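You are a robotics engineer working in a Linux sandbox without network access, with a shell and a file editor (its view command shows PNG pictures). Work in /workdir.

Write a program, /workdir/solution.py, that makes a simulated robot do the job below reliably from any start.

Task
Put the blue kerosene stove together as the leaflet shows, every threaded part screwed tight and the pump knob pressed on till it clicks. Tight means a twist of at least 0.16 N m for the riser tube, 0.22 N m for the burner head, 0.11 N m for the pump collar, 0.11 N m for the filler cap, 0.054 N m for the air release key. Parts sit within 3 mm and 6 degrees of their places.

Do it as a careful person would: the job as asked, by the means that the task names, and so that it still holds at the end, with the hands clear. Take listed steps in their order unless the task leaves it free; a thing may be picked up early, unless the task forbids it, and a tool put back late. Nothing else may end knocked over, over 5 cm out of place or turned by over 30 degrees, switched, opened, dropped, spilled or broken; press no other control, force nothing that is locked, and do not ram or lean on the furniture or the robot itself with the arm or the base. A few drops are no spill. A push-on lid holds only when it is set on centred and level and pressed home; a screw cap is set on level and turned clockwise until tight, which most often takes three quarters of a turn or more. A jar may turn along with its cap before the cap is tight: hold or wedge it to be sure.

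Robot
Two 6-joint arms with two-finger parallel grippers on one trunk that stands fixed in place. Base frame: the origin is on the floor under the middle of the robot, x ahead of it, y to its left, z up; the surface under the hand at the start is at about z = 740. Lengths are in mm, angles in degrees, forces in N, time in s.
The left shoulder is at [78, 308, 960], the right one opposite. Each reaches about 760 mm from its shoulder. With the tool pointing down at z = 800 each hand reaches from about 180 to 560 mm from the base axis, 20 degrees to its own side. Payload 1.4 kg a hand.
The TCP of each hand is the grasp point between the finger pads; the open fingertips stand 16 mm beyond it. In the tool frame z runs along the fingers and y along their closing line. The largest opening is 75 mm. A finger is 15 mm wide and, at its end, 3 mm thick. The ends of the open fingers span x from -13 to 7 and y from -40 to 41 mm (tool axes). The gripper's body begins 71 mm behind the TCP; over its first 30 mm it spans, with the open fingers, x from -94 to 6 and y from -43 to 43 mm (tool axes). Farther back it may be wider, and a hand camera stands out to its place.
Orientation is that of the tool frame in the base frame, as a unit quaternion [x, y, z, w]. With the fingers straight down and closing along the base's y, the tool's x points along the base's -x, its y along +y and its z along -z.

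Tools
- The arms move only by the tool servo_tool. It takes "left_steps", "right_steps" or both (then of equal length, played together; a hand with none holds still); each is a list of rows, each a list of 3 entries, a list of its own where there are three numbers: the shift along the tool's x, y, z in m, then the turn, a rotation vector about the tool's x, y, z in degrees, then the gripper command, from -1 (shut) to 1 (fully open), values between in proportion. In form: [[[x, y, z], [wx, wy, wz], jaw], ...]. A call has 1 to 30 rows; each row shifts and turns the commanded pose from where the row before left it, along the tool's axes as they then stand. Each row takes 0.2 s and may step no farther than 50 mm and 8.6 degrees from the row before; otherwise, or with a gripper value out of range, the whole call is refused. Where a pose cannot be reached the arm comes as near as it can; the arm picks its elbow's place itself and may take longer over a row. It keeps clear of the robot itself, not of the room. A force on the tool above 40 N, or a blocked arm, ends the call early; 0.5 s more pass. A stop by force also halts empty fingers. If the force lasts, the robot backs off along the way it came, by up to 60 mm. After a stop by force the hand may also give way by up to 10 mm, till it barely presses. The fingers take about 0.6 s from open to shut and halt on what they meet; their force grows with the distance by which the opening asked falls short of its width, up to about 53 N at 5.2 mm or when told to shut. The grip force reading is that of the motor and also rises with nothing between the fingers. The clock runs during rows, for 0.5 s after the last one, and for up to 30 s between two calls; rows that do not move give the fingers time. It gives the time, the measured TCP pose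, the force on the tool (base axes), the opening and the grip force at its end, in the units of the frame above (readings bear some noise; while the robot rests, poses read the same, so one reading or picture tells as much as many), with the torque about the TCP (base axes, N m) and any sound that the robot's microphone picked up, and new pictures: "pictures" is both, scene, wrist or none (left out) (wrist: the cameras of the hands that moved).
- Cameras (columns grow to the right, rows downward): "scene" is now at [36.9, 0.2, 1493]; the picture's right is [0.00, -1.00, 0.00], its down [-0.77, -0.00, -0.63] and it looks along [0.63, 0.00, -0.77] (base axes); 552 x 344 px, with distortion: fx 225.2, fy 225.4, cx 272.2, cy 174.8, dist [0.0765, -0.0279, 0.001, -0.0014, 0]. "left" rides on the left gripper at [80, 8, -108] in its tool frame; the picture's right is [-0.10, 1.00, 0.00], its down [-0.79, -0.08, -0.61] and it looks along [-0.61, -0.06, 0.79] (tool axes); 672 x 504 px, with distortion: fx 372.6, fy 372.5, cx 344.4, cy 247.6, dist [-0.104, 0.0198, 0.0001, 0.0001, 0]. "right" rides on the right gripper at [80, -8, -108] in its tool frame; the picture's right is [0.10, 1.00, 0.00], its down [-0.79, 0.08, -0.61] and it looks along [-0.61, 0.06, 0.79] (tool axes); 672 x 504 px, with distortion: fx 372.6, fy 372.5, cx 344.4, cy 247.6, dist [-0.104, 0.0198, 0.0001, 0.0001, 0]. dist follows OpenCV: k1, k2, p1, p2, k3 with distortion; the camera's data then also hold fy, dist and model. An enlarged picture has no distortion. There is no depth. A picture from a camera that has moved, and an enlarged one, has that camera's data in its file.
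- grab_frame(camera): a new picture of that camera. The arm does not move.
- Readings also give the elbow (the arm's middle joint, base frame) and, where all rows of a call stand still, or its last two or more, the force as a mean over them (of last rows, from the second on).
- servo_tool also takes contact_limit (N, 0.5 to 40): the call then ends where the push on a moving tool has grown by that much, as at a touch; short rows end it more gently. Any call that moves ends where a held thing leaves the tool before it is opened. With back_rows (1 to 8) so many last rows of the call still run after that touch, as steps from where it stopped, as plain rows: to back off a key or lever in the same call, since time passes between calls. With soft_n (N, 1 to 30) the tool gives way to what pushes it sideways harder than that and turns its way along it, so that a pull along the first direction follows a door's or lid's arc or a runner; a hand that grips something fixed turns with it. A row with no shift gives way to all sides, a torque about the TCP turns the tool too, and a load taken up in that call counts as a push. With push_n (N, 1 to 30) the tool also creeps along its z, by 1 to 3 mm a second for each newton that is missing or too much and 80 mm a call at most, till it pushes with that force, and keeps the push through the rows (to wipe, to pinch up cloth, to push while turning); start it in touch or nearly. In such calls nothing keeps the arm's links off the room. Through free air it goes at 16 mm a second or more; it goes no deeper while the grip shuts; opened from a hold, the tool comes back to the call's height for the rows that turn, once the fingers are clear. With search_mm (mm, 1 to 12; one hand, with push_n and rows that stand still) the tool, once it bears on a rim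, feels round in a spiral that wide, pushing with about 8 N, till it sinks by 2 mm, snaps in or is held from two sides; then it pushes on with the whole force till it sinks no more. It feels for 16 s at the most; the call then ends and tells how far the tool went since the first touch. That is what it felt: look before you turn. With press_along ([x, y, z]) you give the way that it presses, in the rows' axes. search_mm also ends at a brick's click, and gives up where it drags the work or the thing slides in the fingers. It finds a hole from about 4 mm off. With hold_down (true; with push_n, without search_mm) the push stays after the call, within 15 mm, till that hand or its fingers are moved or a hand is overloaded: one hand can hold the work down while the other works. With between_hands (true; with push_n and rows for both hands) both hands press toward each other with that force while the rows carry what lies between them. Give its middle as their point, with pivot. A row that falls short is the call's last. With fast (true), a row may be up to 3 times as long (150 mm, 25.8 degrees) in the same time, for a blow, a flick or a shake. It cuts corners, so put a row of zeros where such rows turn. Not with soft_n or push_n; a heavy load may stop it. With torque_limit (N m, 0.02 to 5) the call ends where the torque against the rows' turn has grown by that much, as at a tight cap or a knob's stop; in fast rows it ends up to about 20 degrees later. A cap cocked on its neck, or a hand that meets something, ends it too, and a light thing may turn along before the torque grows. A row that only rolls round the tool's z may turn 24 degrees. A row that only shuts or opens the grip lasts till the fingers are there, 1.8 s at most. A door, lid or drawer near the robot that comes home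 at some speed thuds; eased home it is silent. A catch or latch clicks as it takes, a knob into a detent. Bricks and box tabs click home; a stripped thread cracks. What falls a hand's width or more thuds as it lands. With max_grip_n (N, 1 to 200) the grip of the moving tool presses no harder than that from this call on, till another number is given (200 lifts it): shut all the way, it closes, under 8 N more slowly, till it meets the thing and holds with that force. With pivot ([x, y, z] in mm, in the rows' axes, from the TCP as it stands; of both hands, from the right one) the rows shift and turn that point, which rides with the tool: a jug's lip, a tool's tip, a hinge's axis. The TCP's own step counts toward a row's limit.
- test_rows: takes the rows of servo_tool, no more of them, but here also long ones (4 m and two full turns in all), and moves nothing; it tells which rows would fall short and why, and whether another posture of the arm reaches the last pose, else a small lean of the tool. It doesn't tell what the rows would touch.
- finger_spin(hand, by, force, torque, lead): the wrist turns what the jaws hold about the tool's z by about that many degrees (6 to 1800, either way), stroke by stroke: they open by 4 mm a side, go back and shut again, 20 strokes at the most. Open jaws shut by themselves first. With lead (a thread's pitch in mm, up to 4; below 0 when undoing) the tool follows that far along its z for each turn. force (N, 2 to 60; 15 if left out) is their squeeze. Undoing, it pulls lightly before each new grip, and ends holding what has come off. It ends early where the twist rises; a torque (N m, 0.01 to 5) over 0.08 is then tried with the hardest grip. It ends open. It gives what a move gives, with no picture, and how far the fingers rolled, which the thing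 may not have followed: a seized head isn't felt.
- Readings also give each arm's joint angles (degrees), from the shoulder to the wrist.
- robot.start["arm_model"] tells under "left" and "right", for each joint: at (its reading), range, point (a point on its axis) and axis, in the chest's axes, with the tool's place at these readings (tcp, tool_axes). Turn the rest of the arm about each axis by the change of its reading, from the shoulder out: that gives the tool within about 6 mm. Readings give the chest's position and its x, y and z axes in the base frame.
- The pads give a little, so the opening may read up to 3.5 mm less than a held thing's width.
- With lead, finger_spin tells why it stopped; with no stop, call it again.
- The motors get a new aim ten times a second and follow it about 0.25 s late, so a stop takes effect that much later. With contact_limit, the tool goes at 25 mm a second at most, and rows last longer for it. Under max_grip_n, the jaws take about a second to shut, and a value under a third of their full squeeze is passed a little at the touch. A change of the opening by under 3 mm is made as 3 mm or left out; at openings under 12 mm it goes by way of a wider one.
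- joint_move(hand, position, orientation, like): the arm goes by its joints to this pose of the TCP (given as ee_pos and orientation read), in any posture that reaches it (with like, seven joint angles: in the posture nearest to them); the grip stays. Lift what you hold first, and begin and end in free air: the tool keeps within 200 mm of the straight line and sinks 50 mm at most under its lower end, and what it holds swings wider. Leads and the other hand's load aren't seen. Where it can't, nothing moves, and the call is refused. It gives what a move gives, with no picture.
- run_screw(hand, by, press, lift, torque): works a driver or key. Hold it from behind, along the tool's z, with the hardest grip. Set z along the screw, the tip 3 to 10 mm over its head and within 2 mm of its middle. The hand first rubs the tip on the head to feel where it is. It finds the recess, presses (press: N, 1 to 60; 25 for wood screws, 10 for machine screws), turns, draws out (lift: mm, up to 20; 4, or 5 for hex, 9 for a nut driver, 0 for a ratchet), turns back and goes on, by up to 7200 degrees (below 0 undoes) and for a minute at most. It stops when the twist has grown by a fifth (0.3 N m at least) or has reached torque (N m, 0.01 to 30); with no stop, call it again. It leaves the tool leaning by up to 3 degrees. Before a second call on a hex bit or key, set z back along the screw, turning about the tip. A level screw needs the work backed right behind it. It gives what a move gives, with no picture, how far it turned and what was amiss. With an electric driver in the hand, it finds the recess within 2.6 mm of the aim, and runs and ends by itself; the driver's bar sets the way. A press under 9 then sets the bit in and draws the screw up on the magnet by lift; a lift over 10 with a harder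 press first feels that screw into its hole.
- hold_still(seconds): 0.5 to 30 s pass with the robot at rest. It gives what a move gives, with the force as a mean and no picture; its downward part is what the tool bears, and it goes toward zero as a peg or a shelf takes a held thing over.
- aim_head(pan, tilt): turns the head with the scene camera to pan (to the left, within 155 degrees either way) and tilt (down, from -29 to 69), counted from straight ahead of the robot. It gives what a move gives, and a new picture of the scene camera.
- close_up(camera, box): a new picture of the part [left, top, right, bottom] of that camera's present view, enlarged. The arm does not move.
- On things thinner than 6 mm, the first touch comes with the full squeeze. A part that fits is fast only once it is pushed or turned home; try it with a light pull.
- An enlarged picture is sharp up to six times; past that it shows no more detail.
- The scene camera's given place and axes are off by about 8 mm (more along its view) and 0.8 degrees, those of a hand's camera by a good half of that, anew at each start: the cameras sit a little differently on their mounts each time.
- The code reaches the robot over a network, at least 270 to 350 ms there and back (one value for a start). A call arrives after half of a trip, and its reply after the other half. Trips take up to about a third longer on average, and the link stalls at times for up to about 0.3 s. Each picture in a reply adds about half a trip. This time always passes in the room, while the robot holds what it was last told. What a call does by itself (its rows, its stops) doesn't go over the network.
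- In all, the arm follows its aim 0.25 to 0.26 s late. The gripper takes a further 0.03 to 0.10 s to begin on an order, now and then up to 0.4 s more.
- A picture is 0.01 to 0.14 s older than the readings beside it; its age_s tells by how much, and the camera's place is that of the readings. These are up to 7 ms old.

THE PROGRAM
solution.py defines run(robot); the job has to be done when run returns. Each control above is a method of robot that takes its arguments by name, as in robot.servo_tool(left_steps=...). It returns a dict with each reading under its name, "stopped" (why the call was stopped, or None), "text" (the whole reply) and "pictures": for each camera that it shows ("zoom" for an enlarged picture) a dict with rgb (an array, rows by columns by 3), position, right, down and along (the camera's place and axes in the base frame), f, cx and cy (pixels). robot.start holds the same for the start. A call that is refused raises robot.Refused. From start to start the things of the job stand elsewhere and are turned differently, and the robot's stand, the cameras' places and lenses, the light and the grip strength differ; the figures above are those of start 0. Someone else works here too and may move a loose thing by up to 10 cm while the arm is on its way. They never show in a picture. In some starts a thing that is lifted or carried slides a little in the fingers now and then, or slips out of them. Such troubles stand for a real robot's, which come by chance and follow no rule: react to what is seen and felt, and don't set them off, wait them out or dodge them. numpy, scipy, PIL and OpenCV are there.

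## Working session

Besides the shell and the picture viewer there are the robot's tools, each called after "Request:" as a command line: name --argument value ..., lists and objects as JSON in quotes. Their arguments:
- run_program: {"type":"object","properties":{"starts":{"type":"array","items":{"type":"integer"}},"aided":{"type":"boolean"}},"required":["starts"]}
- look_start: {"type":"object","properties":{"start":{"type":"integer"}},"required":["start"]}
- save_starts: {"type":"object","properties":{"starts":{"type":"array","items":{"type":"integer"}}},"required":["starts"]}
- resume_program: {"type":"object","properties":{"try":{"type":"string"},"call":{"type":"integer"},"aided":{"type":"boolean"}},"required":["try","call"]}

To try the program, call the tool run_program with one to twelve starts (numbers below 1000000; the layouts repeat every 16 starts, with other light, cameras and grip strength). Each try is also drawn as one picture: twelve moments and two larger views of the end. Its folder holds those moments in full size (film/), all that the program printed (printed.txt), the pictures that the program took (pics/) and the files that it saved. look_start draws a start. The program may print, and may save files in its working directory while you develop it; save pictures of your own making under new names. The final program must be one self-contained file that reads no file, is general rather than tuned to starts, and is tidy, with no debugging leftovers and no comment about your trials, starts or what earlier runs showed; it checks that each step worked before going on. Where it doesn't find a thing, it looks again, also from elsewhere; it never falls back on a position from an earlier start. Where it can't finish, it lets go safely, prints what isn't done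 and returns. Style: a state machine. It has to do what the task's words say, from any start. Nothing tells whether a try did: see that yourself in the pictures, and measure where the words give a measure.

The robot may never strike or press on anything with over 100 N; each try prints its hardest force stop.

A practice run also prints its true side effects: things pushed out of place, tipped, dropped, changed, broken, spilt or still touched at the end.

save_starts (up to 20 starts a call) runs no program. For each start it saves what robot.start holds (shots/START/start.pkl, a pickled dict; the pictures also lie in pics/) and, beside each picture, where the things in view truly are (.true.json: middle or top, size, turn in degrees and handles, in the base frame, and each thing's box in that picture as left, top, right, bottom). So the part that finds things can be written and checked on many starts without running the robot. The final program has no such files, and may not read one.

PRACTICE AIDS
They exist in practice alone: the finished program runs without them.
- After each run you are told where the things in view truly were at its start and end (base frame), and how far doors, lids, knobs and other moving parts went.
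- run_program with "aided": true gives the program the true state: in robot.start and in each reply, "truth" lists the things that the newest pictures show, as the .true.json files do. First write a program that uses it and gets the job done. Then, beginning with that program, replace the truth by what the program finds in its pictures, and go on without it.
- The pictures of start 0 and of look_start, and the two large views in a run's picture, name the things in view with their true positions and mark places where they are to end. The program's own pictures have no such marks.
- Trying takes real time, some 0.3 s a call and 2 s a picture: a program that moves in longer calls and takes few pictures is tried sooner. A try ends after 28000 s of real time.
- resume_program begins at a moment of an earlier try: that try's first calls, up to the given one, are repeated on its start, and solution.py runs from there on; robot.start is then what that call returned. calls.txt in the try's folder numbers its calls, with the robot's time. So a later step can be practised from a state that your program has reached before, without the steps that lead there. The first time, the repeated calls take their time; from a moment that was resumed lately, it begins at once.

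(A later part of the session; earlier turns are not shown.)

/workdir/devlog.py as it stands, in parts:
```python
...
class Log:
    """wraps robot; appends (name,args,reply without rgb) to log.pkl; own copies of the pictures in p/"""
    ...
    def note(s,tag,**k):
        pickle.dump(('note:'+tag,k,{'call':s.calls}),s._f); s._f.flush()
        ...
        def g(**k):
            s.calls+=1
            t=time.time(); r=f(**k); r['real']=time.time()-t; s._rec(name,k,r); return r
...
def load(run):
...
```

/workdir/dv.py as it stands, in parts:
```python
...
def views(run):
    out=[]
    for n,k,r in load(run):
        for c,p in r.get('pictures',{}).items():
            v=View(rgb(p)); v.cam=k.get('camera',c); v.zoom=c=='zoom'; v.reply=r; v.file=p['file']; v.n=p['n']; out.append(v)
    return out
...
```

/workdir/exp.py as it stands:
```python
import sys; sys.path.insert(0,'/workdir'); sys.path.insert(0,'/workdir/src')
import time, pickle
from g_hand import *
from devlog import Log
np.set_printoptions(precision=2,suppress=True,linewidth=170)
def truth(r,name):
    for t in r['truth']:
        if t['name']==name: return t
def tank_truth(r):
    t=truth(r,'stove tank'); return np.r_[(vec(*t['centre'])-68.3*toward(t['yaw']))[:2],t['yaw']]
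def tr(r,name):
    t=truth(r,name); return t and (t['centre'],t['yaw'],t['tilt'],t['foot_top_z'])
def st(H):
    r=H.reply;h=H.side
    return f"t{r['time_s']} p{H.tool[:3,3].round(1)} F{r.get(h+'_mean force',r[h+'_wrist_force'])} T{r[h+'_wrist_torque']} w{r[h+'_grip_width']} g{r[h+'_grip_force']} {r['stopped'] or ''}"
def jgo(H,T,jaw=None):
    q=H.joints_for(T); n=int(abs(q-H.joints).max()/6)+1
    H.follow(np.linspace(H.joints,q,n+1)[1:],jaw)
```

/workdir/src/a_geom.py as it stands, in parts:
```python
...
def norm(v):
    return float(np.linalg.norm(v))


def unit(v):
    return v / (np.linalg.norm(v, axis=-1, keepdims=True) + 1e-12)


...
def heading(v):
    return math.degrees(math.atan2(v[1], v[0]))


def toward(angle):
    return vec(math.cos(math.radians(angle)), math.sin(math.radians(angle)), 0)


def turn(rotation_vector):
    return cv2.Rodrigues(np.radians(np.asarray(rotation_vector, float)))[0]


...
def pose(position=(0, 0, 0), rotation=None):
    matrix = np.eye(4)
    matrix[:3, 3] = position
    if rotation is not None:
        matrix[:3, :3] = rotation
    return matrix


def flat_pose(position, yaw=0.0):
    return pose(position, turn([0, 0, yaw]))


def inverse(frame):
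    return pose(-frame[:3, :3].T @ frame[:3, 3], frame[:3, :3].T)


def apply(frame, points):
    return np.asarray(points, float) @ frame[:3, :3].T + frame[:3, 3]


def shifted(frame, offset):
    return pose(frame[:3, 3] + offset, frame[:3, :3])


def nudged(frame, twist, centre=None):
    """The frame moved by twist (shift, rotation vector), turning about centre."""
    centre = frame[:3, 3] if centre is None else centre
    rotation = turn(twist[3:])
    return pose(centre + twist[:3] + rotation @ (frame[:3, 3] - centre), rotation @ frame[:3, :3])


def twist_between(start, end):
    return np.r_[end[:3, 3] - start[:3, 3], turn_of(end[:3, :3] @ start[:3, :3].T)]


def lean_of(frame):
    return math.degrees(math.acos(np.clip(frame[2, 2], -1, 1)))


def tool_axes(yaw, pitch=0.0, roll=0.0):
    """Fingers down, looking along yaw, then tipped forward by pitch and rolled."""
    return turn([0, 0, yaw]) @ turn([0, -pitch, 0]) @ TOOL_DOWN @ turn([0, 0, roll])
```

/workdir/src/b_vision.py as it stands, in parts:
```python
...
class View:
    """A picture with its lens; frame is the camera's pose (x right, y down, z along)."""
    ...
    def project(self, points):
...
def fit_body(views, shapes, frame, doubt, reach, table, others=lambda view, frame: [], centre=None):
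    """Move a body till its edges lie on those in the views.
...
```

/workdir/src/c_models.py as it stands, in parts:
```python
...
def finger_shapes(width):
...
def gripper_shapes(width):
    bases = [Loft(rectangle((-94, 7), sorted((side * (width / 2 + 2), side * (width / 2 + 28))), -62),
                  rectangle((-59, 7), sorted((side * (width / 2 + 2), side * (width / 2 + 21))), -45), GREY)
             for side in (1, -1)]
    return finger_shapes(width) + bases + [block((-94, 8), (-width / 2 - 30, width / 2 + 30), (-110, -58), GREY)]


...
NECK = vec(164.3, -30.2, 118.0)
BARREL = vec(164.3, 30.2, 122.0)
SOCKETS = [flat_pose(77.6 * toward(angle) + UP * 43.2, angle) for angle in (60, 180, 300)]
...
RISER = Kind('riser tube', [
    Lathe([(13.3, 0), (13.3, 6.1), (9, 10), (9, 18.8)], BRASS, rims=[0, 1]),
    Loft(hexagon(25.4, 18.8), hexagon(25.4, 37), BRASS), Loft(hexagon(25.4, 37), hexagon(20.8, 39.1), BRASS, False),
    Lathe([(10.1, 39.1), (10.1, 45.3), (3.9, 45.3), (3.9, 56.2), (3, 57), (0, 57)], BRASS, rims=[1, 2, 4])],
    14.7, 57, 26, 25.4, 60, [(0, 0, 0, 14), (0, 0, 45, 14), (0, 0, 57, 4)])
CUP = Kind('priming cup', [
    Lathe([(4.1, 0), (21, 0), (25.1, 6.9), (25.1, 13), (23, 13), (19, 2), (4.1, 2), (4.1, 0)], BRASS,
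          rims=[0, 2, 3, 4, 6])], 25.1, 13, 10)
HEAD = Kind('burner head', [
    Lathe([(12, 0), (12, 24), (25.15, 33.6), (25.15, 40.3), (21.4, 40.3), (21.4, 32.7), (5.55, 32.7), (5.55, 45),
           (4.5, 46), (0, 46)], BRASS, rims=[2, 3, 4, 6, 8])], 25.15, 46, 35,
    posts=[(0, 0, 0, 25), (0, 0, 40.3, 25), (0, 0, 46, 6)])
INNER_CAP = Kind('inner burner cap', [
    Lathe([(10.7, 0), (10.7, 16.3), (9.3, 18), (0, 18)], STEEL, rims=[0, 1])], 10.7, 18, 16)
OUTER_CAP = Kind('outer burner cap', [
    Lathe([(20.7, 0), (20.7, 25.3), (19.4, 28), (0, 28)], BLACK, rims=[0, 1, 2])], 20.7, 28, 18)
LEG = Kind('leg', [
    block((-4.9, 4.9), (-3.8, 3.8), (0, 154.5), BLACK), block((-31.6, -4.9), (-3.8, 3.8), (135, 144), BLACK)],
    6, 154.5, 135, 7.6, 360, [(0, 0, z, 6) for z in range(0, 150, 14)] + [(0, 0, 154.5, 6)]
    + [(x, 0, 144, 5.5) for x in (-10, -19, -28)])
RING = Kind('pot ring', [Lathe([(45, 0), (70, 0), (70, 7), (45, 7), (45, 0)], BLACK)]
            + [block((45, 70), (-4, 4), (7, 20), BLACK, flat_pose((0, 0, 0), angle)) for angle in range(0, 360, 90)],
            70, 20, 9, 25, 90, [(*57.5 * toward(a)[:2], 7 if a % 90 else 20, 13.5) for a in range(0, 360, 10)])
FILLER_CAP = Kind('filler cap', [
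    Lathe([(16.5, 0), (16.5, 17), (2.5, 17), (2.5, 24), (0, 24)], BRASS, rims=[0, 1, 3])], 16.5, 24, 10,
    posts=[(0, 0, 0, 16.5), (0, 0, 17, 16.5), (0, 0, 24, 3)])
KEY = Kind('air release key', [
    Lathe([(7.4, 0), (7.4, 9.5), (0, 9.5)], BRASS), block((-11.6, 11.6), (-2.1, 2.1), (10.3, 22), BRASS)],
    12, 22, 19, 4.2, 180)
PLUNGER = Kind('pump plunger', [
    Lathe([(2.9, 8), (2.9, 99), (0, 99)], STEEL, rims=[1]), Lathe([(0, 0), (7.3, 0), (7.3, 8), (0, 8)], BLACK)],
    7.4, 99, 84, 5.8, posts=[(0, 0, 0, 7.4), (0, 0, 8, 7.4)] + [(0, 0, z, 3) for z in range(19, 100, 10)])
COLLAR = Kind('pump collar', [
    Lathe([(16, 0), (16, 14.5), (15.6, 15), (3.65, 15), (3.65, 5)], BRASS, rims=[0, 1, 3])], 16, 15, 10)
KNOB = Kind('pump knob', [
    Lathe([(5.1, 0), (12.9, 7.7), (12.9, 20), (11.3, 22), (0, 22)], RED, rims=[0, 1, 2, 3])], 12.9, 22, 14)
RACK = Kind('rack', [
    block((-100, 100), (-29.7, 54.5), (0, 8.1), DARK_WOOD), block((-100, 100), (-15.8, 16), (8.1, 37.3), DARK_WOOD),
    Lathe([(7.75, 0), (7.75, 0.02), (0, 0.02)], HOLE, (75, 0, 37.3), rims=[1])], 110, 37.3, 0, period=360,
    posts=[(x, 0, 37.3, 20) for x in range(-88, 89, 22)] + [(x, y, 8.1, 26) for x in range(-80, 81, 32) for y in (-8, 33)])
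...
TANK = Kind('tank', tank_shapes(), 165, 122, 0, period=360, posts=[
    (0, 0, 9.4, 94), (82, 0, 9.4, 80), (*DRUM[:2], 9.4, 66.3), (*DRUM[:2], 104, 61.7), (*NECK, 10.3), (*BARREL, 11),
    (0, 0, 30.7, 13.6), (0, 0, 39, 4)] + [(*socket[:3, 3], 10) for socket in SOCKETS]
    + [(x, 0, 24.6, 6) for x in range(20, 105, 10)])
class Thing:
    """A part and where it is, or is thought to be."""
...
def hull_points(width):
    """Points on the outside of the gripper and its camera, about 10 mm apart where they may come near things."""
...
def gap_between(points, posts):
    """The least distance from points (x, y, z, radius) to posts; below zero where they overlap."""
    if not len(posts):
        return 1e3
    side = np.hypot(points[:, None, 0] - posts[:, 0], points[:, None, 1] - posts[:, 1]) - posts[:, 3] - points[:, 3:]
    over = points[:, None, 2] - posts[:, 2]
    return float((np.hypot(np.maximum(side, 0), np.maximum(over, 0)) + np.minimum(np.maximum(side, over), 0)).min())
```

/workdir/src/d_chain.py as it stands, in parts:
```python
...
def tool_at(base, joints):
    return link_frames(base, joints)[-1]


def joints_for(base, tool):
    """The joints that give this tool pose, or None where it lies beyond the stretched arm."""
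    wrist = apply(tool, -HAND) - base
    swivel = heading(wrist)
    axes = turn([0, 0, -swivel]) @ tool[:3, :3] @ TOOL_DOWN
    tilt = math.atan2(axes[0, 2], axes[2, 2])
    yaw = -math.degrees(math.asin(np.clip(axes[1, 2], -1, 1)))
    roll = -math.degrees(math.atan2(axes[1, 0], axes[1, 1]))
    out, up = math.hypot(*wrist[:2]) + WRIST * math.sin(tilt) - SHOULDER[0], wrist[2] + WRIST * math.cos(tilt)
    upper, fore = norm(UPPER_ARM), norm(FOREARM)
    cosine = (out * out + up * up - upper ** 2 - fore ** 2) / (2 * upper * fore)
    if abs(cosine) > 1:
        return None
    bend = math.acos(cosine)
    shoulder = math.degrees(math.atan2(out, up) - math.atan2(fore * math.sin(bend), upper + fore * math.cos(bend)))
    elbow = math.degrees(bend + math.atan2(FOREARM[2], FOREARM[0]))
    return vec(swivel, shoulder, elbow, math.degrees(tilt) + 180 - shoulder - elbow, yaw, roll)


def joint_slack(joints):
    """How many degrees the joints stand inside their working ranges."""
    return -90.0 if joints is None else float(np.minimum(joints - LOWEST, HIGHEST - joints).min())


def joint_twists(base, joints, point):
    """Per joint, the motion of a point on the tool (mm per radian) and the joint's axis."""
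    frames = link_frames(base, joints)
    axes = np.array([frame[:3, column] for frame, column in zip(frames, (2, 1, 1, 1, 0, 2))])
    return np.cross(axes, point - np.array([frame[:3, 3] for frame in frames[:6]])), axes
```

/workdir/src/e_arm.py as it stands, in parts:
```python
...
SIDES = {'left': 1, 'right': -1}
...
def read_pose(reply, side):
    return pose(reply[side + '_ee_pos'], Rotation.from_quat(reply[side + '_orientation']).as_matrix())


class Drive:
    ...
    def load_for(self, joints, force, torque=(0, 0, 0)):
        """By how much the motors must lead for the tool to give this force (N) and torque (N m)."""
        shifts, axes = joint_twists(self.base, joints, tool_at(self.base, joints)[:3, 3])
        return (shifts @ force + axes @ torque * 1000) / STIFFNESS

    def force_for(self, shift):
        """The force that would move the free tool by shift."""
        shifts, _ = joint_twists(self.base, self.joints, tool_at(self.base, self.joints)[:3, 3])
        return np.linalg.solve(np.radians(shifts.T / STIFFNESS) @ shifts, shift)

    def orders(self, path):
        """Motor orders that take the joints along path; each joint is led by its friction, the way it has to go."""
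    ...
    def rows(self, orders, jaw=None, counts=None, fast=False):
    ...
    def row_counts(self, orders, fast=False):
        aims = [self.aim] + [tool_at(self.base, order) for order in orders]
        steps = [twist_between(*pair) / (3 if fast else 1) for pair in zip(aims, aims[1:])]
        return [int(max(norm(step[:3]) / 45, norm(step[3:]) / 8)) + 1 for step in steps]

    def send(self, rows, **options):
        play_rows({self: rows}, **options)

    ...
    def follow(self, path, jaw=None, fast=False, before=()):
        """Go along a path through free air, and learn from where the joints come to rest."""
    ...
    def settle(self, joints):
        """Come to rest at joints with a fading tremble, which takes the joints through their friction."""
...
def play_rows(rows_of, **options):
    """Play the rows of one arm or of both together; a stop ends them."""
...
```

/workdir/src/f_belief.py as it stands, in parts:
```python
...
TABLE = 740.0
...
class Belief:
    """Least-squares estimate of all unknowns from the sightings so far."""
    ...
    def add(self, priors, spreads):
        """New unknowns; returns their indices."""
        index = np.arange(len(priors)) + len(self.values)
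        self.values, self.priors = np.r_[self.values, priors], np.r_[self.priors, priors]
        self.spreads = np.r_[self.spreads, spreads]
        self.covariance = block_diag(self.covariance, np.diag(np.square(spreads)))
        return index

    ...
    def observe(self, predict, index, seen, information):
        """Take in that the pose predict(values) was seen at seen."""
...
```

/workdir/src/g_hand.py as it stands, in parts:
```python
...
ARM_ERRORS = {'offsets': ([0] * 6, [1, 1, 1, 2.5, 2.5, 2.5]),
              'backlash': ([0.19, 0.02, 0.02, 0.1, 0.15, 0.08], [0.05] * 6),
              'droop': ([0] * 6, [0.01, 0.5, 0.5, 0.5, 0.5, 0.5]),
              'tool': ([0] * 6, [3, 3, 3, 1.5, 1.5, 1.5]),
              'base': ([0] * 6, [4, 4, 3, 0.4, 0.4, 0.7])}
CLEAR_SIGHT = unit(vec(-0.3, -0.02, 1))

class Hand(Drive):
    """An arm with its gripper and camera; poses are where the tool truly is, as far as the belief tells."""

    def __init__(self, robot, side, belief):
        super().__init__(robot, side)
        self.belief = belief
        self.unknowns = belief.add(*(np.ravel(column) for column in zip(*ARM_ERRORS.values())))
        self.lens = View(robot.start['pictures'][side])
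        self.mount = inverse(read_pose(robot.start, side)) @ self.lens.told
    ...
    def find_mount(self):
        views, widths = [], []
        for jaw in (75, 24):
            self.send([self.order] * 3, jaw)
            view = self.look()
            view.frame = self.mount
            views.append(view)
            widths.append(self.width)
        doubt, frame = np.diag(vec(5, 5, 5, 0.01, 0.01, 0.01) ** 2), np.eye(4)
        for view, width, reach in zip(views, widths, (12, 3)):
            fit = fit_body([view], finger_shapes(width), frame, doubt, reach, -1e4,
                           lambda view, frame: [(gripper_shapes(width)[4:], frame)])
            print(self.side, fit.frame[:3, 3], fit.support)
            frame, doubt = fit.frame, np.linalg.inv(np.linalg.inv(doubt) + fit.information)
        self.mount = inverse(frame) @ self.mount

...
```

```bash
cd /workdir && python3 - <<'EOF'
s=open('/workdir/src/g_hand.py').read()
a=s.index("class Hand(Drive):")
s=s[:a]+'''class Bench:
    """The things on the table, as far as they are known."""

    def __init__(self):
        self.belief = Belief()
        self.things = []
        self.tank = None

    def posts(self, without=()):
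        return np.vstack([np.zeros((0, 4))] + [thing.posts for thing in self.things if thing not in without])

    def bodies(self, without=()):
        return [(thing.kind.shapes, thing.frame) for thing in self.things if thing not in without]


class Hand(Drive):
    """An arm with its gripper and camera; poses are where the tool truly is, as far as the belief tells."""

    def __init__(self, robot, side, bench):
        self.bench, self.belief = bench, bench.belief
        self.held, self.grip = None, None
        super().__init__(robot, side)
        self.unknowns = self.belief.add(*(np.ravel(column) for column in zip(*ARM_ERRORS.values())))
        self.lens = View(robot.start['pictures'][side])
        self.mount = inverse(read_pose(robot.start, side)) @ self.lens.told

    def read(self, reply):
        super().read(reply)
        if self.held:
            self.held.frame = self.tool @ self.grip

    def model(self, joints, play):
        """The true tool pose at this posture as a function of the unknowns."""
        middle = apply(tool_at(self.base, joints), vec(-44, 0, -100))
        levers = joint_twists(self.base, joints, middle)[0][:, 2] / 300

        def tool(values):
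            offsets, backlash, droop, slant, footing = values[self.unknowns].reshape(5, 6)
            frame = tool_at(self.base, joints + offsets - backlash * play + droop * levers)
            return nudged(frame @ nudged(np.eye(4), slant), footing, self.base)
        return tool

    def tool_for(self, joints, play=0):
        return self.model(joints, play)(self.belief.values)

    @property
    def tool(self):
        return self.tool_for(self.joints, self.play)

    def joints_for(self, tool, play=0):
        """The joint readings at which the tool truly has this pose, or None."""
        joints = joints_for(self.base, tool, stretch=True)
        for _ in range(3):
            wanted = tool_at(self.base, joints) @ inverse(self.tool_for(joints, play)) @ tool
            joints = joints_for(self.base, wanted, stretch=True)
        return joints_for(self.base, wanted)

    def reaches(self, tool, slack=0.0):
        return joint_slack(joints_for(self.base, tool, stretch=True)) > -20 and joint_slack(self.joints_for(tool)) > slack

    def outline(self, width):
        """Points (x, y, z, radius) of the gripper and of what it holds, in the tool's frame."""
        points = hull_points(width)
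        points = np.c_[points, np.zeros(len(points))]
        if self.held:
            posts = self.held.kind.posts
            points = np.vstack([points, np.c_[apply(self.grip, posts[:, :3]), posts[:, 3]]])
        return points

    def gap(self, tool, outline, posts):
        points = np.c_[apply(tool, outline[:, :3]), outline[:, 3]]
        return min(gap_between(points, posts), points[:, 2].min() - TABLE + 12)

    def line(self, goal, step=30.0, turning=6.0, start=None):
        start = self.tool if start is None else start
        twist = twist_between(start, goal)
        count = int(max(norm(twist[:3]) / step, norm(twist[3:]) / turning)) + 1
        return [self.joints_for(nudged(start, twist * part)) for part in np.arange(1, count + 1) / count]

    def raised(self, joints, height):
        """Joints with the tool lifted to height, tipped outward as far as the reach makes that necessary."""
        tool = tool_at(self.base, joints)
        tool[2, 3] = max(height, tool[2, 3])
        for tip in range(0, 50, 4):
            lifted = joints_for(self.base, nudged(tool, np.r_[0, 0, 0, tip * toward(joints[0] - 90)]))
            if joint_slack(lifted) > -3:
                return lifted
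        return joints - vec(0, 12, 0, 0, 0, 0)

    def route(self, end, width, start=None):
        """A path of joints that keeps clear of the things on the table, and the least gap on it."""
        start = self.joints if start is None else start
        outline, posts = self.outline(width), self.bench.posts([self.held])
        ends = [self.tool_for(joints) for joints in (start, end)]
        gaps = [self.gap(tool, outline, posts) for tool in ends]
        best, widest = None, -1e9
        for lift in (None, 0, 30, 60, 100, 150, 210):
            stops = [start, end]
            if lift is not None:
                height = max(tool[2, 3] for tool in ends) + lift
                stops[1:1] = [self.raised(joints, height) for joints in stops]
            path = [joints for pair in zip(stops, stops[1:]) for joints in self.between(*pair)]
            least = 1e9
            for joints in path:
                tool = self.tool_for(joints)
                wanted = min([22] + [gap + 0.25 * norm(tool[:3, 3] - near[:3, 3]) for gap, near in zip(gaps, ends)])
                least = min(least, self.gap(tool, outline, posts) - wanted + 1)
            if least > widest:
                best, widest = path, least
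            if least >= 0:
                break
        return best, widest

    def between(self, start, end):
        """Joints on the way from start to end, a row apart."""
        joints = np.linspace(start, end, 5)
        tools = [tool_at(self.base, part) for part in joints]
        steps = [twist_between(*pair) for pair in zip(tools, tools[1:])]
        count = 4 * max(max(norm(step[:3]) / 48, norm(step[3:]) / 13) for step in steps)
        return list(np.linspace(start, end, int(count + 0.97) + 1)[1:])

    def travel(self, goal, jaw=None, first=()):
        """Go to goal through free air, after the path first."""
        start = first[-1] if len(first) else self.joints
        width = self.width if self.held else max(self.jaw, self.jaw if jaw is None else jaw)
        path, _ = self.route(self.joints_for(goal), width, start)
        self.follow(list(first) + path + [self.joints_for(goal)], jaw, fast=True)

    def go(self, goal, jaw=None, step=20.0):
        self.follow(self.line(goal, step), jaw)

    def grasp(self, jaw, rows=3):
        self.send(self.rows([self.order] * rows, jaw))

    def seeing(self, point, distance, pitch, roll, lean=0.0):
        """A tool pose from which point shows clear of the fingers."""
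        axes = tool_axes(heading(point - self.base), pitch) @ turn([lean, 0, 0]) @ turn([0, 0, roll])
        return pose(point - axes @ (self.mount[:3, 3] + distance * CLEAR_SIGHT), axes)

    def find_mount(self):
        view = self.look()
        view.frame = self.mount
        fit = fit_body([view], finger_shapes(self.width), np.eye(4), [5, 5, 5, 0.01, 0.01, 0.01], 12, -1e4,
                       lambda view, frame: [(gripper_shapes(self.width)[4:], frame)], ground=WOOD)
        print(self.side, fit.frame[:3, 3], fit.support)
        self.mount = inverse(fit.frame) @ self.mount

    def look(self, at=None, magnify=1.0):
        if at is None:
            view = View(self.robot.grab_frame(camera=self.side)['pictures'][self.side])
        else:
            self.lens.frame = self.tool @ self.mount
            view = zoomed(self.robot, self.side, self.lens, at, magnify)
        tool, mount = self.model(self.joints, self.play), self.mount
        view.place, view.unknowns = lambda values: tool(values) @ mount, self.unknowns
        view.frame = view.place(self.belief.values)
        view.gripper = [(gripper_shapes(self.width), self.tool)]
        self.robot.note('view', frame=view.frame, tool=self.tool, width=self.width, side=self.side, joints=self.joints, play=self.play, things=[(t.kind.name, t.frame) for t in self.bench.things], held=self.held and self.held.kind.name, mount=self.mount)
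        return view


def zoomed(robot, camera, lens, at, magnify):
    half = vec(lens.width, lens.height) / magnify / 2
    middle = np.clip(lens.project(at), half, vec(lens.width, lens.height) - half)
    box = [int(round(edge)) for edge in np.r_[middle - half, middle + half]]
    return View(robot.close_up(camera=camera, box=box)['pictures']['zoom'])


class Tank(Thing):
    MIDDLE = pose((70, 0, 40))

    def __init__(self, bench, place):
        self.kind, self.bench, self.belief = TANK, bench, bench.belief
        self.unknowns = self.belief.add(place, [15, 15, 4])

    def loosen(self, shift, turning, place=None):
        place = self.belief.values[self.unknowns] if place is None else place
        self.unknowns = self.belief.add(place, [shift, shift, turning])

    @property
    def frame(self):
        x, y, yaw = self.belief.values[self.unknowns]
        return flat_pose((x, y, TABLE), yaw)

    def sight(self, views):
        view, unknowns, frozen = views[0], self.unknowns, views[0].frame

        def predict(values):
            x, y, yaw = values[unknowns]
            return frozen @ inverse(view.place(values)) @ flat_pose((x, y, TABLE), yaw) @ self.MIDDLE
        index = np.r_[view.unknowns, unknowns]
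        guess, doubt = predict(self.belief.values), self.belief.doubt(predict, index)
        reach = 2.5 * math.sqrt(np.trace(doubt[:3, :3]))
        others = view.gripper + self.bench.bodies([self])
        fit = fit_body(views, TANK.shapes, guess @ inverse(self.MIDDLE), 4 * doubt, reach, TABLE,
                       lambda view, frame: others, guess[:3, 3])
        fit.miss, fit.reach = twist_between(guess, fit.frame @ self.MIDDLE), reach
        if fit.support > 0.6:
            self.belief.observe(predict, index, fit.frame @ self.MIDDLE, fit.information)
        return fit
'''
s=s.replace(", ground=WOOD)",")").replace("[5, 5, 5, 0.01, 0.01, 0.01], 12, -1e4,","[5, 5, 5, 0.01, 0.01, 0.01], 12, TABLE,").replace("""        view.frame = self.mount
        fit = fit_body([view], finger_shapes(self.width), np.eye(4),""","""        fit = fit_body([view], finger_shapes(self.width), self.tool,""").replace("""        print(self.side, fit.frame[:3, 3], fit.support)
        self.mount = inverse(fit.frame) @ self.mount""","""        print(self.side, (inverse(self.tool) @ fit.frame)[:3, 3], fit.support)
        self.mount = inverse(fit.frame) @ view.frame""")
open('/workdir/src/g_hand.py','w').write(s)
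s=open('/workdir/src/d_chain.py').read()
s=s.replace("def joints_for(base, tool):","def joints_for(base, tool, stretch=False):").replace("""    if abs(cosine) > 1:
        return None
    bend = math.acos(cosine)""","""    if abs(cosine) > 1 and not stretch:
        return None
    bend = math.acos(np.clip(cosine, -1, 1))""")
open('/workdir/src/d_chain.py','w').write(s)
EOF
cat > exp2.py <<'EOF'
from exp import *
import os, builtins
KINDS={k.name:k for k in (RISER,CUP,HEAD,INNER_CAP,OUTER_CAP,RING,FILLER_CAP,KEY,PLUNGER,COLLAR,KNOB)}
def start_no(): return int(os.getcwd().split('start')[-1])
def from_truth(t):
    n=t['name']; P=vec(*t['centre'][:2],t['foot_top_z'][0])
    if n=='stove leg': return Thing(LEG,flat_pose(P+13.5*toward(t['yaw']),t['yaw']))
    if n=='stove leg rack': return Thing(RACK,flat_pose(P-12.4*toward(t['yaw']+90),t['yaw']))
    if n in KINDS: return Thing(KINDS[n],flat_pose(P,t['yaw']))
def setup(robot):
    W=Bench(); L=Hand(robot,'left',W); R=Hand(robot,'right',W)
    W.things=[t for t in map(from_truth,robot.start['truth']) if t]
    W.tank=Tank(W,tank_truth(robot.start)); W.things.append(W.tank)
    return W,L,R
def home(H): return pose([260,H.sign*400,990],tool_axes(H.sign*25))
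def survey(H,poses):
    W=H.bench; P=apply(W.tank.frame,[70,0,40])
    for d,p,r,l in poses:
        T=H.seeing(P,d,p,r,l)
        if not H.reaches(T) or H.gap(T,H.outline(75),W.posts())<25: print('skip',d,p,r); continue
        H.travel(T,75); f=W.tank.sight([H.look()]); print(H.side,d,p,r,round(f.reach,1),f.miss,round(f.support,2))
def get(W,kind,i=0): return [t for t in W.things if t.kind is kind][i]
def drag(W,L,R,goal,lh,rh,lift):
    T=W.tank.frame; G={}
    for H,(P,pitch) in ((L,lh),(R,rh)):
        P=apply(T,P); ax=tool_axes(heading(P-H.base)+(12 if H is L else -8),pitch); G[H]=pose(P-ax[:,2]*8,ax)
        if H is L and lh[0][0]>1: ax=tool_axes(heading(T[:3,0])+120,pitch); G[H]=pose(P-ax[:,2]*8,ax)
        pre=shifted(G[H],-ax[:,2]*45); print('grasp',H.reaches(G[H]),H.gap(G[H],H.outline(45),W.posts()))
        H.travel(pre,45); f=W.tank.sight([H.look()]); print(f.miss,f.support)
        G[H]=W.tank.frame@inverse(T)@G[H]; H.go(G[H],step=12); print(twist_between(H.tool,G[H]))
    play_rows({H:H.rows([H.order]*3,0) for H in G}); print(st(L));print(st(R))
    T=W.tank.frame; rel={H:inverse(T)@H.tool for H in G}; F={L:vec(0,0,1),R:vec(0,0,4)}
    tw=twist_between(T,goal); s=0; n=norm(tw[:3])
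    for i in range(16):
        err={H:(shifted(nudged(T,tw*s),UP*lift)@rel[H])[:3,3]-H.tool[:3,3] for H in G}
        for H in G:
            F[H]=F[H]+0.7*H.force_for(err[H]); F[H][:2]*=min(1,10/(norm(F[H][:2])+1e-9)); F[H][2]=np.clip(F[H][2],-2,14)
        s1=min(1,s+np.clip(60-2*max(norm(e) for e in err.values()),0,min(48,12+12*i))/n)
        O={}
        for H in G:
            path=[H.joints_for(shifted(nudged(T,tw*u),UP*lift)@rel[H]) for u in np.linspace(s,s1,5)[1:]]
            O[H]=[q+H.sag+H.load_for(q,F[H]) for q in path]
        c=np.maximum(*[H.row_counts(O[H]) for H in G])
        play_rows({H:H.rows(O[H],None,c) for H in G})
        print(i,round(s1,2),F[L].round(1),err[L].round(0),F[R].round(1),err[R].round(0),L.width,R.width,tr(L.reply,'stove tank'))
        if s==1: break
        s=s1
    O={H:list(np.linspace(H.order,H.joints_for(shifted(H.tool,-UP*lift))+H.sag,5)[1:]) for H in G}
    c=np.maximum(*[H.row_counts(O[H]) for H in G]); play_rows({H:H.rows(O[H],None,c) for H in G}); print(tr(L.reply,'stove tank'))
    play_rows({H:H.rows([H.joints+H.sag]*3,50) for H in G})
    W.tank.loosen(10,4,[*goal[:2,3],heading(goal[:3,0])])
    for H in G: H.go(shifted(H.tool,UP*60))
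    print(tr(L.reply,'stove tank'))
def pick(H,th,rolls=(0,),jaw=None,local=None,pitches=(0,10,20,30,40)):
    W=H.bench; k=th.kind; jaw=jaw or min(75,k.width+24)
    def grasp(pitch,roll):
        P=apply(th.frame,[0,0,k.pinch] if local is None else local); yaw=heading(P-H.base)-roll
        if k.period:
            per=min(k.period,180); o=heading(th.frame[:3,0])+(90 if k is RISER or k is RING else 0); yaw=o+per*round((yaw-o)/per)
        ax=turn(toward(heading(P-H.base)-90)*pitch)@tool_axes(yaw) if not k.period else tool_axes(yaw,pitch)
        return pose(P-ax[:,2]*8,ax)
    back=max(45,k.height-k.pinch+28)
    for pitch,roll in((p,r) for p in pitches for r in rolls):
        G=grasp(pitch,roll); pre=shifted(G,-G[:3,2]*back)
        if H.reaches(G) and H.reaches(pre) and H.gap(G,H.outline(jaw),W.posts([th]))>5: break
    else: print('no grasp'); return
    H.travel(pre,jaw); v=H.look(apply(th.frame,[0,0,k.pinch] if local is None else local),1.6)
    f=fit_body([v],k.shapes,th.frame,[8,8,1.5,.5,.5,5 if k.period else .01],12,TABLE,lambda v,fr:v.gripper+W.bodies([th]))
    print('pick',k.name,pitch,roll,twist_between(th.frame,f.frame),round(f.support,2)); th.frame=f.frame
    G=grasp(pitch,roll); H.follow(H.line(shifted(G,-G[:3,2]*(back-12)),6)+H.line(G,12,start=shifted(G,-G[:3,2]*(back-12)))); print(' at',twist_between(H.tool,G))
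    H.grasp(0); H.held=th; H.grip=inverse(H.tool)@th.frame
    H.grip[1,3]-=apply(H.grip,[0,0,k.pinch] if local is None else local)[1]; print(st(H),tr(H.reply,k.name))
def in_hand(H,mag=2.2):
    th=H.held;k=th.kind; v=H.look(apply(th.frame,k.middle),mag); c=H.tool[:3,3]
    Rr=block_diag(H.tool[:3,:3],H.tool[:3,:3]); D=Rr@np.diag(vec(2,1,2.5,1,2,2 if k.period else .01)**2)@Rr.T
    f=fit_body([v],k.shapes,th.frame,D,4,TABLE,lambda v,fr:v.gripper,c); g=inverse(H.tool)@f.frame
    print('in hand',twist_between(H.grip,g),round(f.support,2),g[:3,3]); H.grip=g; th.frame=f.frame; return v
def show_under(H,O):
    "hold the part up for the other hand's camera"
    P=vec(330,0,1010); k=H.held.kind
    ax=turn([0,0,-H.sign*55])@turn([0,-55,0])@TOOL_DOWN; T=pose(P-ax@H.grip[:3,3],ax); print('show',H.reaches(T))
    H.travel(T)
    for yaw,pitch in((50,60),(10,70)):
        a=tool_axes(H.sign*yaw,pitch); T=pose(H.held.place-a@(O.mount[:3,3]+230*unit(vec(-.35,0,1))),a); print(O.reaches(T),T[:3,3])
        if O.reaches(T): O.travel(T,75); O.look(apply(H.held.frame,k.middle),4 if k.height<70 else 2)
def aim_for(H,seat,yaw,gap):
    "tool pose that puts the part gap above seat (a frame), with the part turned to yaw"
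    return flat_pose(seat[:3,3]+UP*gap,yaw)@inverse(H.grip)
def yaw_for(H,seat,roll):
    G=pose(seat[:3,3],tool_axes(heading(seat[:3,3]-H.base)-roll)); return heading((G@H.grip)[:3,0])
def hover(H,seat_local,roll,gap,mag=2.2,yaw=None):
    W=H.bench; seat=W.tank.frame@seat_local; yaw=yaw_for(H,seat,roll) if yaw is None else yaw
    T=aim_for(H,seat,yaw,gap); print('hover',H.reaches(T)); H.travel(T)
    return measure(H,seat_local,mag),yaw
def measure(H,seat_local,mag=2.2):
    W=H.bench; v=in_hand(H,mag); w=H.look(); cam=inverse(H.tool)@w.frame; f=W.tank.sight([w,v])
    seat=H.tool@cam@inverse(w.frame)@f.frame@seat_local; H.held.frame=H.tool@H.grip
    print('tank',f.miss,round(f.support,2),'foot-seat',H.held.place-seat[:3,3],round(lean_of(H.held.frame),1)); return seat
def off(H,seat): return (H.tool@H.grip)[:3,3]-seat[:3,3]
def rest(H,T,n=3,tol=.6):
    for i in range(n):
        H.settle(H.joints_for(T)); e=twist_between(H.tool,T); print(' settle',e)
        if norm(e[:2])<tol: break
def lower(H,seat,yaw,g0,g1,force,shake=0,step=2.0):
    n=max(int(abs(g0-g1)/step),2); path=[H.joints_for(aim_for(H,seat,yaw,g),H.play*[1,0,0,0,1,1]) for g in np.linspace(g0,g1,n+1)[1:]]
    O=H.orders(path); ld=H.load_for(path[-1],-UP*force); O+=[O[-1]+ld/2,O[-1]+ld]
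    if shake:
        mid=O[-1].copy(); mid[[0,3,4]]-=(H.way*H.friction)[[0,3,4]]
        O+=[mid+vec(0,0,0,math.cos(a),math.sin(a),0)*(1.1+shake) for a in np.arange(12)*np.pi/3]+[mid]
    H.send(H.rows(O)); print(' lower',g1,force,shake,off(H,seat),round(lean_of(H.held.frame),1),st(H),tr(H.reply,H.held.kind.name),H.reply['text'].partition('sound')[2][:60])
def twist(H,axis,angle,force=2,step=15,z=None):
    T=H.tool.copy() if z is None else z; n=int(abs(angle)/step+.99)
    path=[H.joints_for(nudged(T,vec(0,0,0,0,0,-a),axis)) for a in np.linspace(0,angle,n+1)[1:]]
    O=[o+H.load_for(q,-UP*force) for o,q in zip(H.orders(path),path)]; H.send(H.rows(O+O[-1:],fast=True),fast=True)
    return path[-1]-H.joints
def screw(H,seat,limit,strokes=5,step=50):
    th=H.held;k=th.kind; ax=seat[:3,3]
    for s in range(strokes):
        T=aim_for(H,seat,heading(th.frame[:3,0]),off(H,seat)[2]); gone=0
        while gone<180:
            a=min(step,180-gone); T=aim_for(H,seat,heading((T@H.grip)[:3,0]),off(H,seat)[2]); e=twist(H,ax,a,z=T); T=nudged(T,vec(0,0,0,0,0,-a),ax); gone+=a
            print('  tw',s,gone,e,off(H,seat),H.reply[H.side+'_wrist_torque'][2],H.width,tr(H.reply,k.name),H.reply.get('sound',''))
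            if e[5]>limit: return True
        H.send(H.rows([H.joints+H.sag]*3,min(75,k.width+24))); H.held=None
        T=nudged(T,vec(0,0,0,0,0,0),ax); twist(H,ax,-180,0,20,T); H.grasp(0); H.held=th; th.frame=H.tool@H.grip; print(' regrip',st(H),tr(H.reply,k.name))
def release(H,up=40):
    k=H.held.kind; H.send(H.rows([H.joints+H.sag]*3,min(75,k.width+20))); H.held=None; H.go(shifted(H.tool,UP*up)); print('released',tr(H.reply,k.name))
EOF
cat > solution.py <<'EOF'
import sys; sys.path.insert(0,'/workdir')
from exp2 import *
def run(robot):
    robot=Log(robot); V=start_no()//16
    sys.stdout=open('out.txt','w',buffering=1)
    W,L,R=setup(robot)
    for H in (R,L):
        H.travel(home(H)); H.find_mount()
        survey(H,((380,20,0,0),(320,25,70,0),(320,30,-70,0)))
        if H is R: H.travel(home(H))
    goal=flat_pose((305,82,740),-90)
    block_=(vec(0,0,20),30); sock=(SOCKETS[2][:3,3]-UP*12,15); neck=(NECK-UP*4,25); barrel=(BARREL-UP*7,35)
    drag(W,L,R,goal,*[(block_,neck,4),(sock,barrel,5),(sock,neck,4),(block_,barrel,5)][V%4])
    H,O=(R,L) if V==0 else (L,R)
    O.travel(home(O)); survey(H,((330,0,0,0),(280,5,80,10),(280,5,-80,-10))); print(W.belief.values[H.unknowns].reshape(5,6),W.tank.frame[:3,3],tank_truth(H.reply))
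    if V==0:
        pick(H,get(W,RISER)); H.go(shifted(H.tool,UP*40)); show_under(H,O); O.travel(home(O)); S=pose((0,0,30.7)); top=8.3; roll=-90
    if V==1:
        pick(H,get(W,FILLER_CAP),(0,-40,40)); H.go(shifted(H.tool,UP*40)); show_under(H,O); O.travel(home(O)); S=pose(NECK-UP*10); top=10; roll=-90
    if V==2:
        pick(H,get(W,PLUNGER),(0,-30,30)); H.go(shifted(H.tool,UP*50),step=10); show_under(H,O); O.travel(home(O)); S=pose(BARREL-UP*30); top=30; roll=0
    if V==3:
        for th,d,ps in((get(W,RING),330,((20,0),(25,60),(35,-40))),(get(W,FILLER_CAP),230,((10,0),(35,40)))):
            for p,r in ps:
                T=H.seeing(th.place,d,p,r)
                if H.reaches(T): H.travel(T); H.look(th.place,1.8 if d>300 else 4)
        pick(H,get(W,LEG,2)); H.go(shifted(H.tool,UP*50),step=10); show_under(H,O); O.travel(home(O)); S=SOCKETS[2]@pose(-UP*33.8); top=33.8
        seat,yaw=hover(H,S,0,top+12,1.6,heading((W.tank.frame@S)[:3,0]))
    else: seat,yaw=hover(H,S,roll,top+12,2.2 if V<2 else 1.6)
    rest(H,aim_for(H,seat,yaw,top+5)); seat=measure(H,S); rest(H,aim_for(H,seat,yaw,top+4))
    lower(H,seat,yaw,top+4,top-6,1); lower(H,seat,yaw,top-6,top-6,2,.4); measure(H,S)
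    if V<2:
        screw(H,seat,2.5,4,45)
    else:
        lower(H,seat,yaw,top-6,top-16,1,.4); lower(H,seat,yaw,top-16,top-32,1,.4)
    release(H); H.look(seat[:3,3],2)
EOF
cat > mock.py <<'EOF'
"kinematic stand-in for the robot, to catch slips of the pen before a real run"
import sys,os,pickle,json,glob,runpy; sys.path.insert(0,'/workdir/src')
from e_arm import *
class Refused(Exception): pass
class Mock:
    Refused=Refused
    def __init__(s,n):
        s.start=pickle.load(open(f'/workdir/shots/{n%16}/start.pkl','rb')); s.t=0; s.pics=0
        s.start['truth']=json.load(open(glob.glob(f'/workdir/shots/{n%16}/pics/*scene.true.json')[0]))['things']
        s.r={k:v for k,v in s.start.items() if k!='pictures'}; s.T={h:read_pose(s.start,h) for h in SIDES}
    def servo_tool(s,fast=False,**k):
        n=0
        for h,sg in SIDES.items():
            for sh,w,j in k.get(h+'_steps',[]):
                m=3 if fast else 1
                if norm(sh)>.05*m or norm(w)>8.6*m or abs(j)>1: raise Refused(str((sh,w,j)))
                s.T[h]=s.T[h]@pose(np.array(sh)*1000,turn(w)); s.r[h+'_grip_width']=max(37.5*(j+1),20); n=len(k[h+'_steps'])
            q=joints_for(vec(59.9,300*sg-.1,960.1),s.T[h])*[-sg,1,1,1,sg,-sg]+[0,0,0,0,90,0]
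            s.r[h+'_joint angles']=list(np.insert(q,2,0)); s.r[h+'_ee_pos']=list(s.T[h][:3,3]); s.r[h+'_orientation']=list(Rotation.from_matrix(s.T[h][:3,:3]).as_quat())
        s.t+=.85+.2*n; s.r['time_s']=round(s.t,1); s.r['stopped']=None; s.r['text']=''; return dict(s.r)
    def grab_frame(s,camera): s.t+=.5; s.pics+=1; return {'pictures':{camera:dict(s.start['pictures'][camera],rgb=s.start['pictures'][camera]['rgb']*0+100)}}
    def close_up(s,camera,box): return {'pictures':{'zoom':s.grab_frame(camera)['pictures'][camera]}}
for n in map(int,sys.argv[1:]):
    d=f'/tmp/mock_start{n}'; os.system(f'rm -rf {d}'); os.makedirs(d); os.chdir(d); m=Mock(n); import time; t=time.process_time()
    runpy.run_path('/workdir/solution.py')['run'](m); sys.stdout=sys.__stdout__; print(n,'sim',round(m.t),'pics',m.pics,'cpu',round(time.process_time()-t))
EOF
python3 mock.py 0 16 32 48; grep -h -E "skip|False|no grasp|^grasp|^pick|^show" /tmp/mock_start*/out.txt
```

```text
0 sim 166 pics 22 cpu 7
16 sim 170 pics 22 cpu 7
grasp True -2.745879210286148
grasp True 0.8360284120756205
skip 330 0 0
pick riser tube 0 0 [ 0.  0.  0. -0.  0. -0.] 0.0
show True
grasp True 12.507453174645889
grasp True 1.6443307048651832
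skip 330 0 0
pick filler cap 0 0 [ 0.  0.  0. -0.  0.  0.] 0.0
show True
grasp True 12.507453174645889
grasp True 0.8360284120756205
skip 330 0 0
pick pump plunger 0 30 [ 0. -0.  0.  0.  0.  0.] 0.0
show True
hover FalseTraceback (most recent call last):
  File "/workdir/mock.py", line 25, in <module>
    runpy.run_path('/workdir/solution.py')['run'](m); sys.stdout=sys.__stdout__; print(n,'sim',round(m.t),'pics',m.pics,'cpu',round(time.process_time()-t))
    ~~~~~~~~~~~~~~~~~~~~~~~~~~~~~~~~~~~~~~~~~~~~~^^^
  File "/workdir/solution.py", line 29, in run
    else: seat,yaw=hover(H,S,roll,top+12,2.2 if V<2 else 1.6)
                   ~~~~~^^^^^^^^^^^^^^^^^^^^^^^^^^^^^^^^^^^^^
  File "/workdir/exp2.py", line 93, in hover
    T=aim_for(H,seat,yaw,gap); print('hover',H.reaches(T)); H.travel(T)
                                                            ~~~~~~~~^^^
  File "/workdir/src/g_hand.py", line 136, in travel
    path, _ = self.route(self.joints_for(goal), width, start)
              ~~~~~~~~~~^^^^^^^^^^^^^^^^^^^^^^^^^^^^^^^^^^^^^
  File "/workdir/src/g_hand.py", line 104, in route
    ends = [self.tool_for(joints) for joints in (start, end)]
            ~~~~~~~~~~~~~^^^^^^^^
  File "/workdir/src/g_hand.py", line 54, in tool_for
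    return self.model(joints, play)(self.belief.values)
           ~~~~~~~~~~^^^^^^^^^^^^^^
  File "/workdir/src/g_hand.py", line 44, in model
    middle = apply(tool_at(self.base, joints), vec(-44, 0, -100))
                   ~~~~~~~^^^^^^^^^^^^^^^^^^^
  File "/workdir/src/d_chain.py", line 24, in tool_at
    return link_frames(base, joints)[-1]
           ~~~~~~~~~~~^^^^^^^^^^^^^^
  File "/workdir/src/d_chain.py", line 14, in link_frames
    swivel, shoulder, elbow, pitch, yaw, roll = joints
    ^^^^^^^^^^^^^^^^^^^^^^^^^^^^^^^^^^^^^^^^^
TypeError: cannot unpack non-iterable NoneType object
```

```bash
cd /workdir && python3 - <<'EOF'
s=open('exp2.py').read()
s=s.replace("def drag(W,L,R,goal,lh,rh,lift):","def drag(W,L,R,goal,lh,rh,lift,flats):").replace("if H is L and lh[0][0]>1:","if H is L and flats:").replace("(12 if H is L else -8)","(0 if H is L else -8)")
s=s.replace("if not k.period else tool_axes(yaw,pitch)","if not k.period and k is not PLUNGER else tool_axes(yaw,pitch)")
s=s.replace("G=pose(seat[:3,3],tool_axes(heading(seat[:3,3]-H.base)-roll)); return heading((G@H.grip)[:3,0])","return heading(seat[:3,3]-H.base)-roll-(heading(inverse(H.grip)[:3,1])-90)")
s=s.replace("W.posts([th]))>5","W.posts([th]))>3")
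open('exp2.py','w').write(s)
s=open('solution.py').read()
s=s.replace("[(block_,neck,4),(sock,barrel,5),(sock,neck,4),(block_,barrel,5)]","[(sock,neck,4,1),(sock,barrel,5,1),(sock,neck,0,0),(sock,barrel,2,0)]")
s=s.replace("pick(H,get(W,PLUNGER),(0,-30,30))","pick(H,get(W,PLUNGER),(0,-20,20,-35,35),22,pitches=(28,))")
s=s.replace("(330,0,0,0),(280","(300,12,0,0),(280")
open('solution.py','w').write(s)
EOF
python3 mock.py 0 32 48; grep -h -E "skip|False|no grasp|^grasp|^pick|^show|^hover" /tmp/mock_start{0,32,48}/out.txt
```

```text
0 sim 168 pics 23 cpu 7
32 sim 130 pics 23 cpu 6
48 sim 158 pics 28 cpu 7
grasp True 12.507453174645889
grasp True 0.8360284120756205
pick riser tube 0 0 [ 0.  0.  0. -0.  0. -0.] 0.0
show True
hover True
grasp True 11.58401727246967
grasp True 0.8360284120756205
pick pump plunger 28 -20 [ 0. -0.  0.  0.  0.  0.] 0.0
show True
hover True
grasp True 11.58401727246967
grasp True 1.6443307048651832
pick leg 0 0 [ 0.  0.  0. -0.  0. -0.] 0.0
show True
hover True
```

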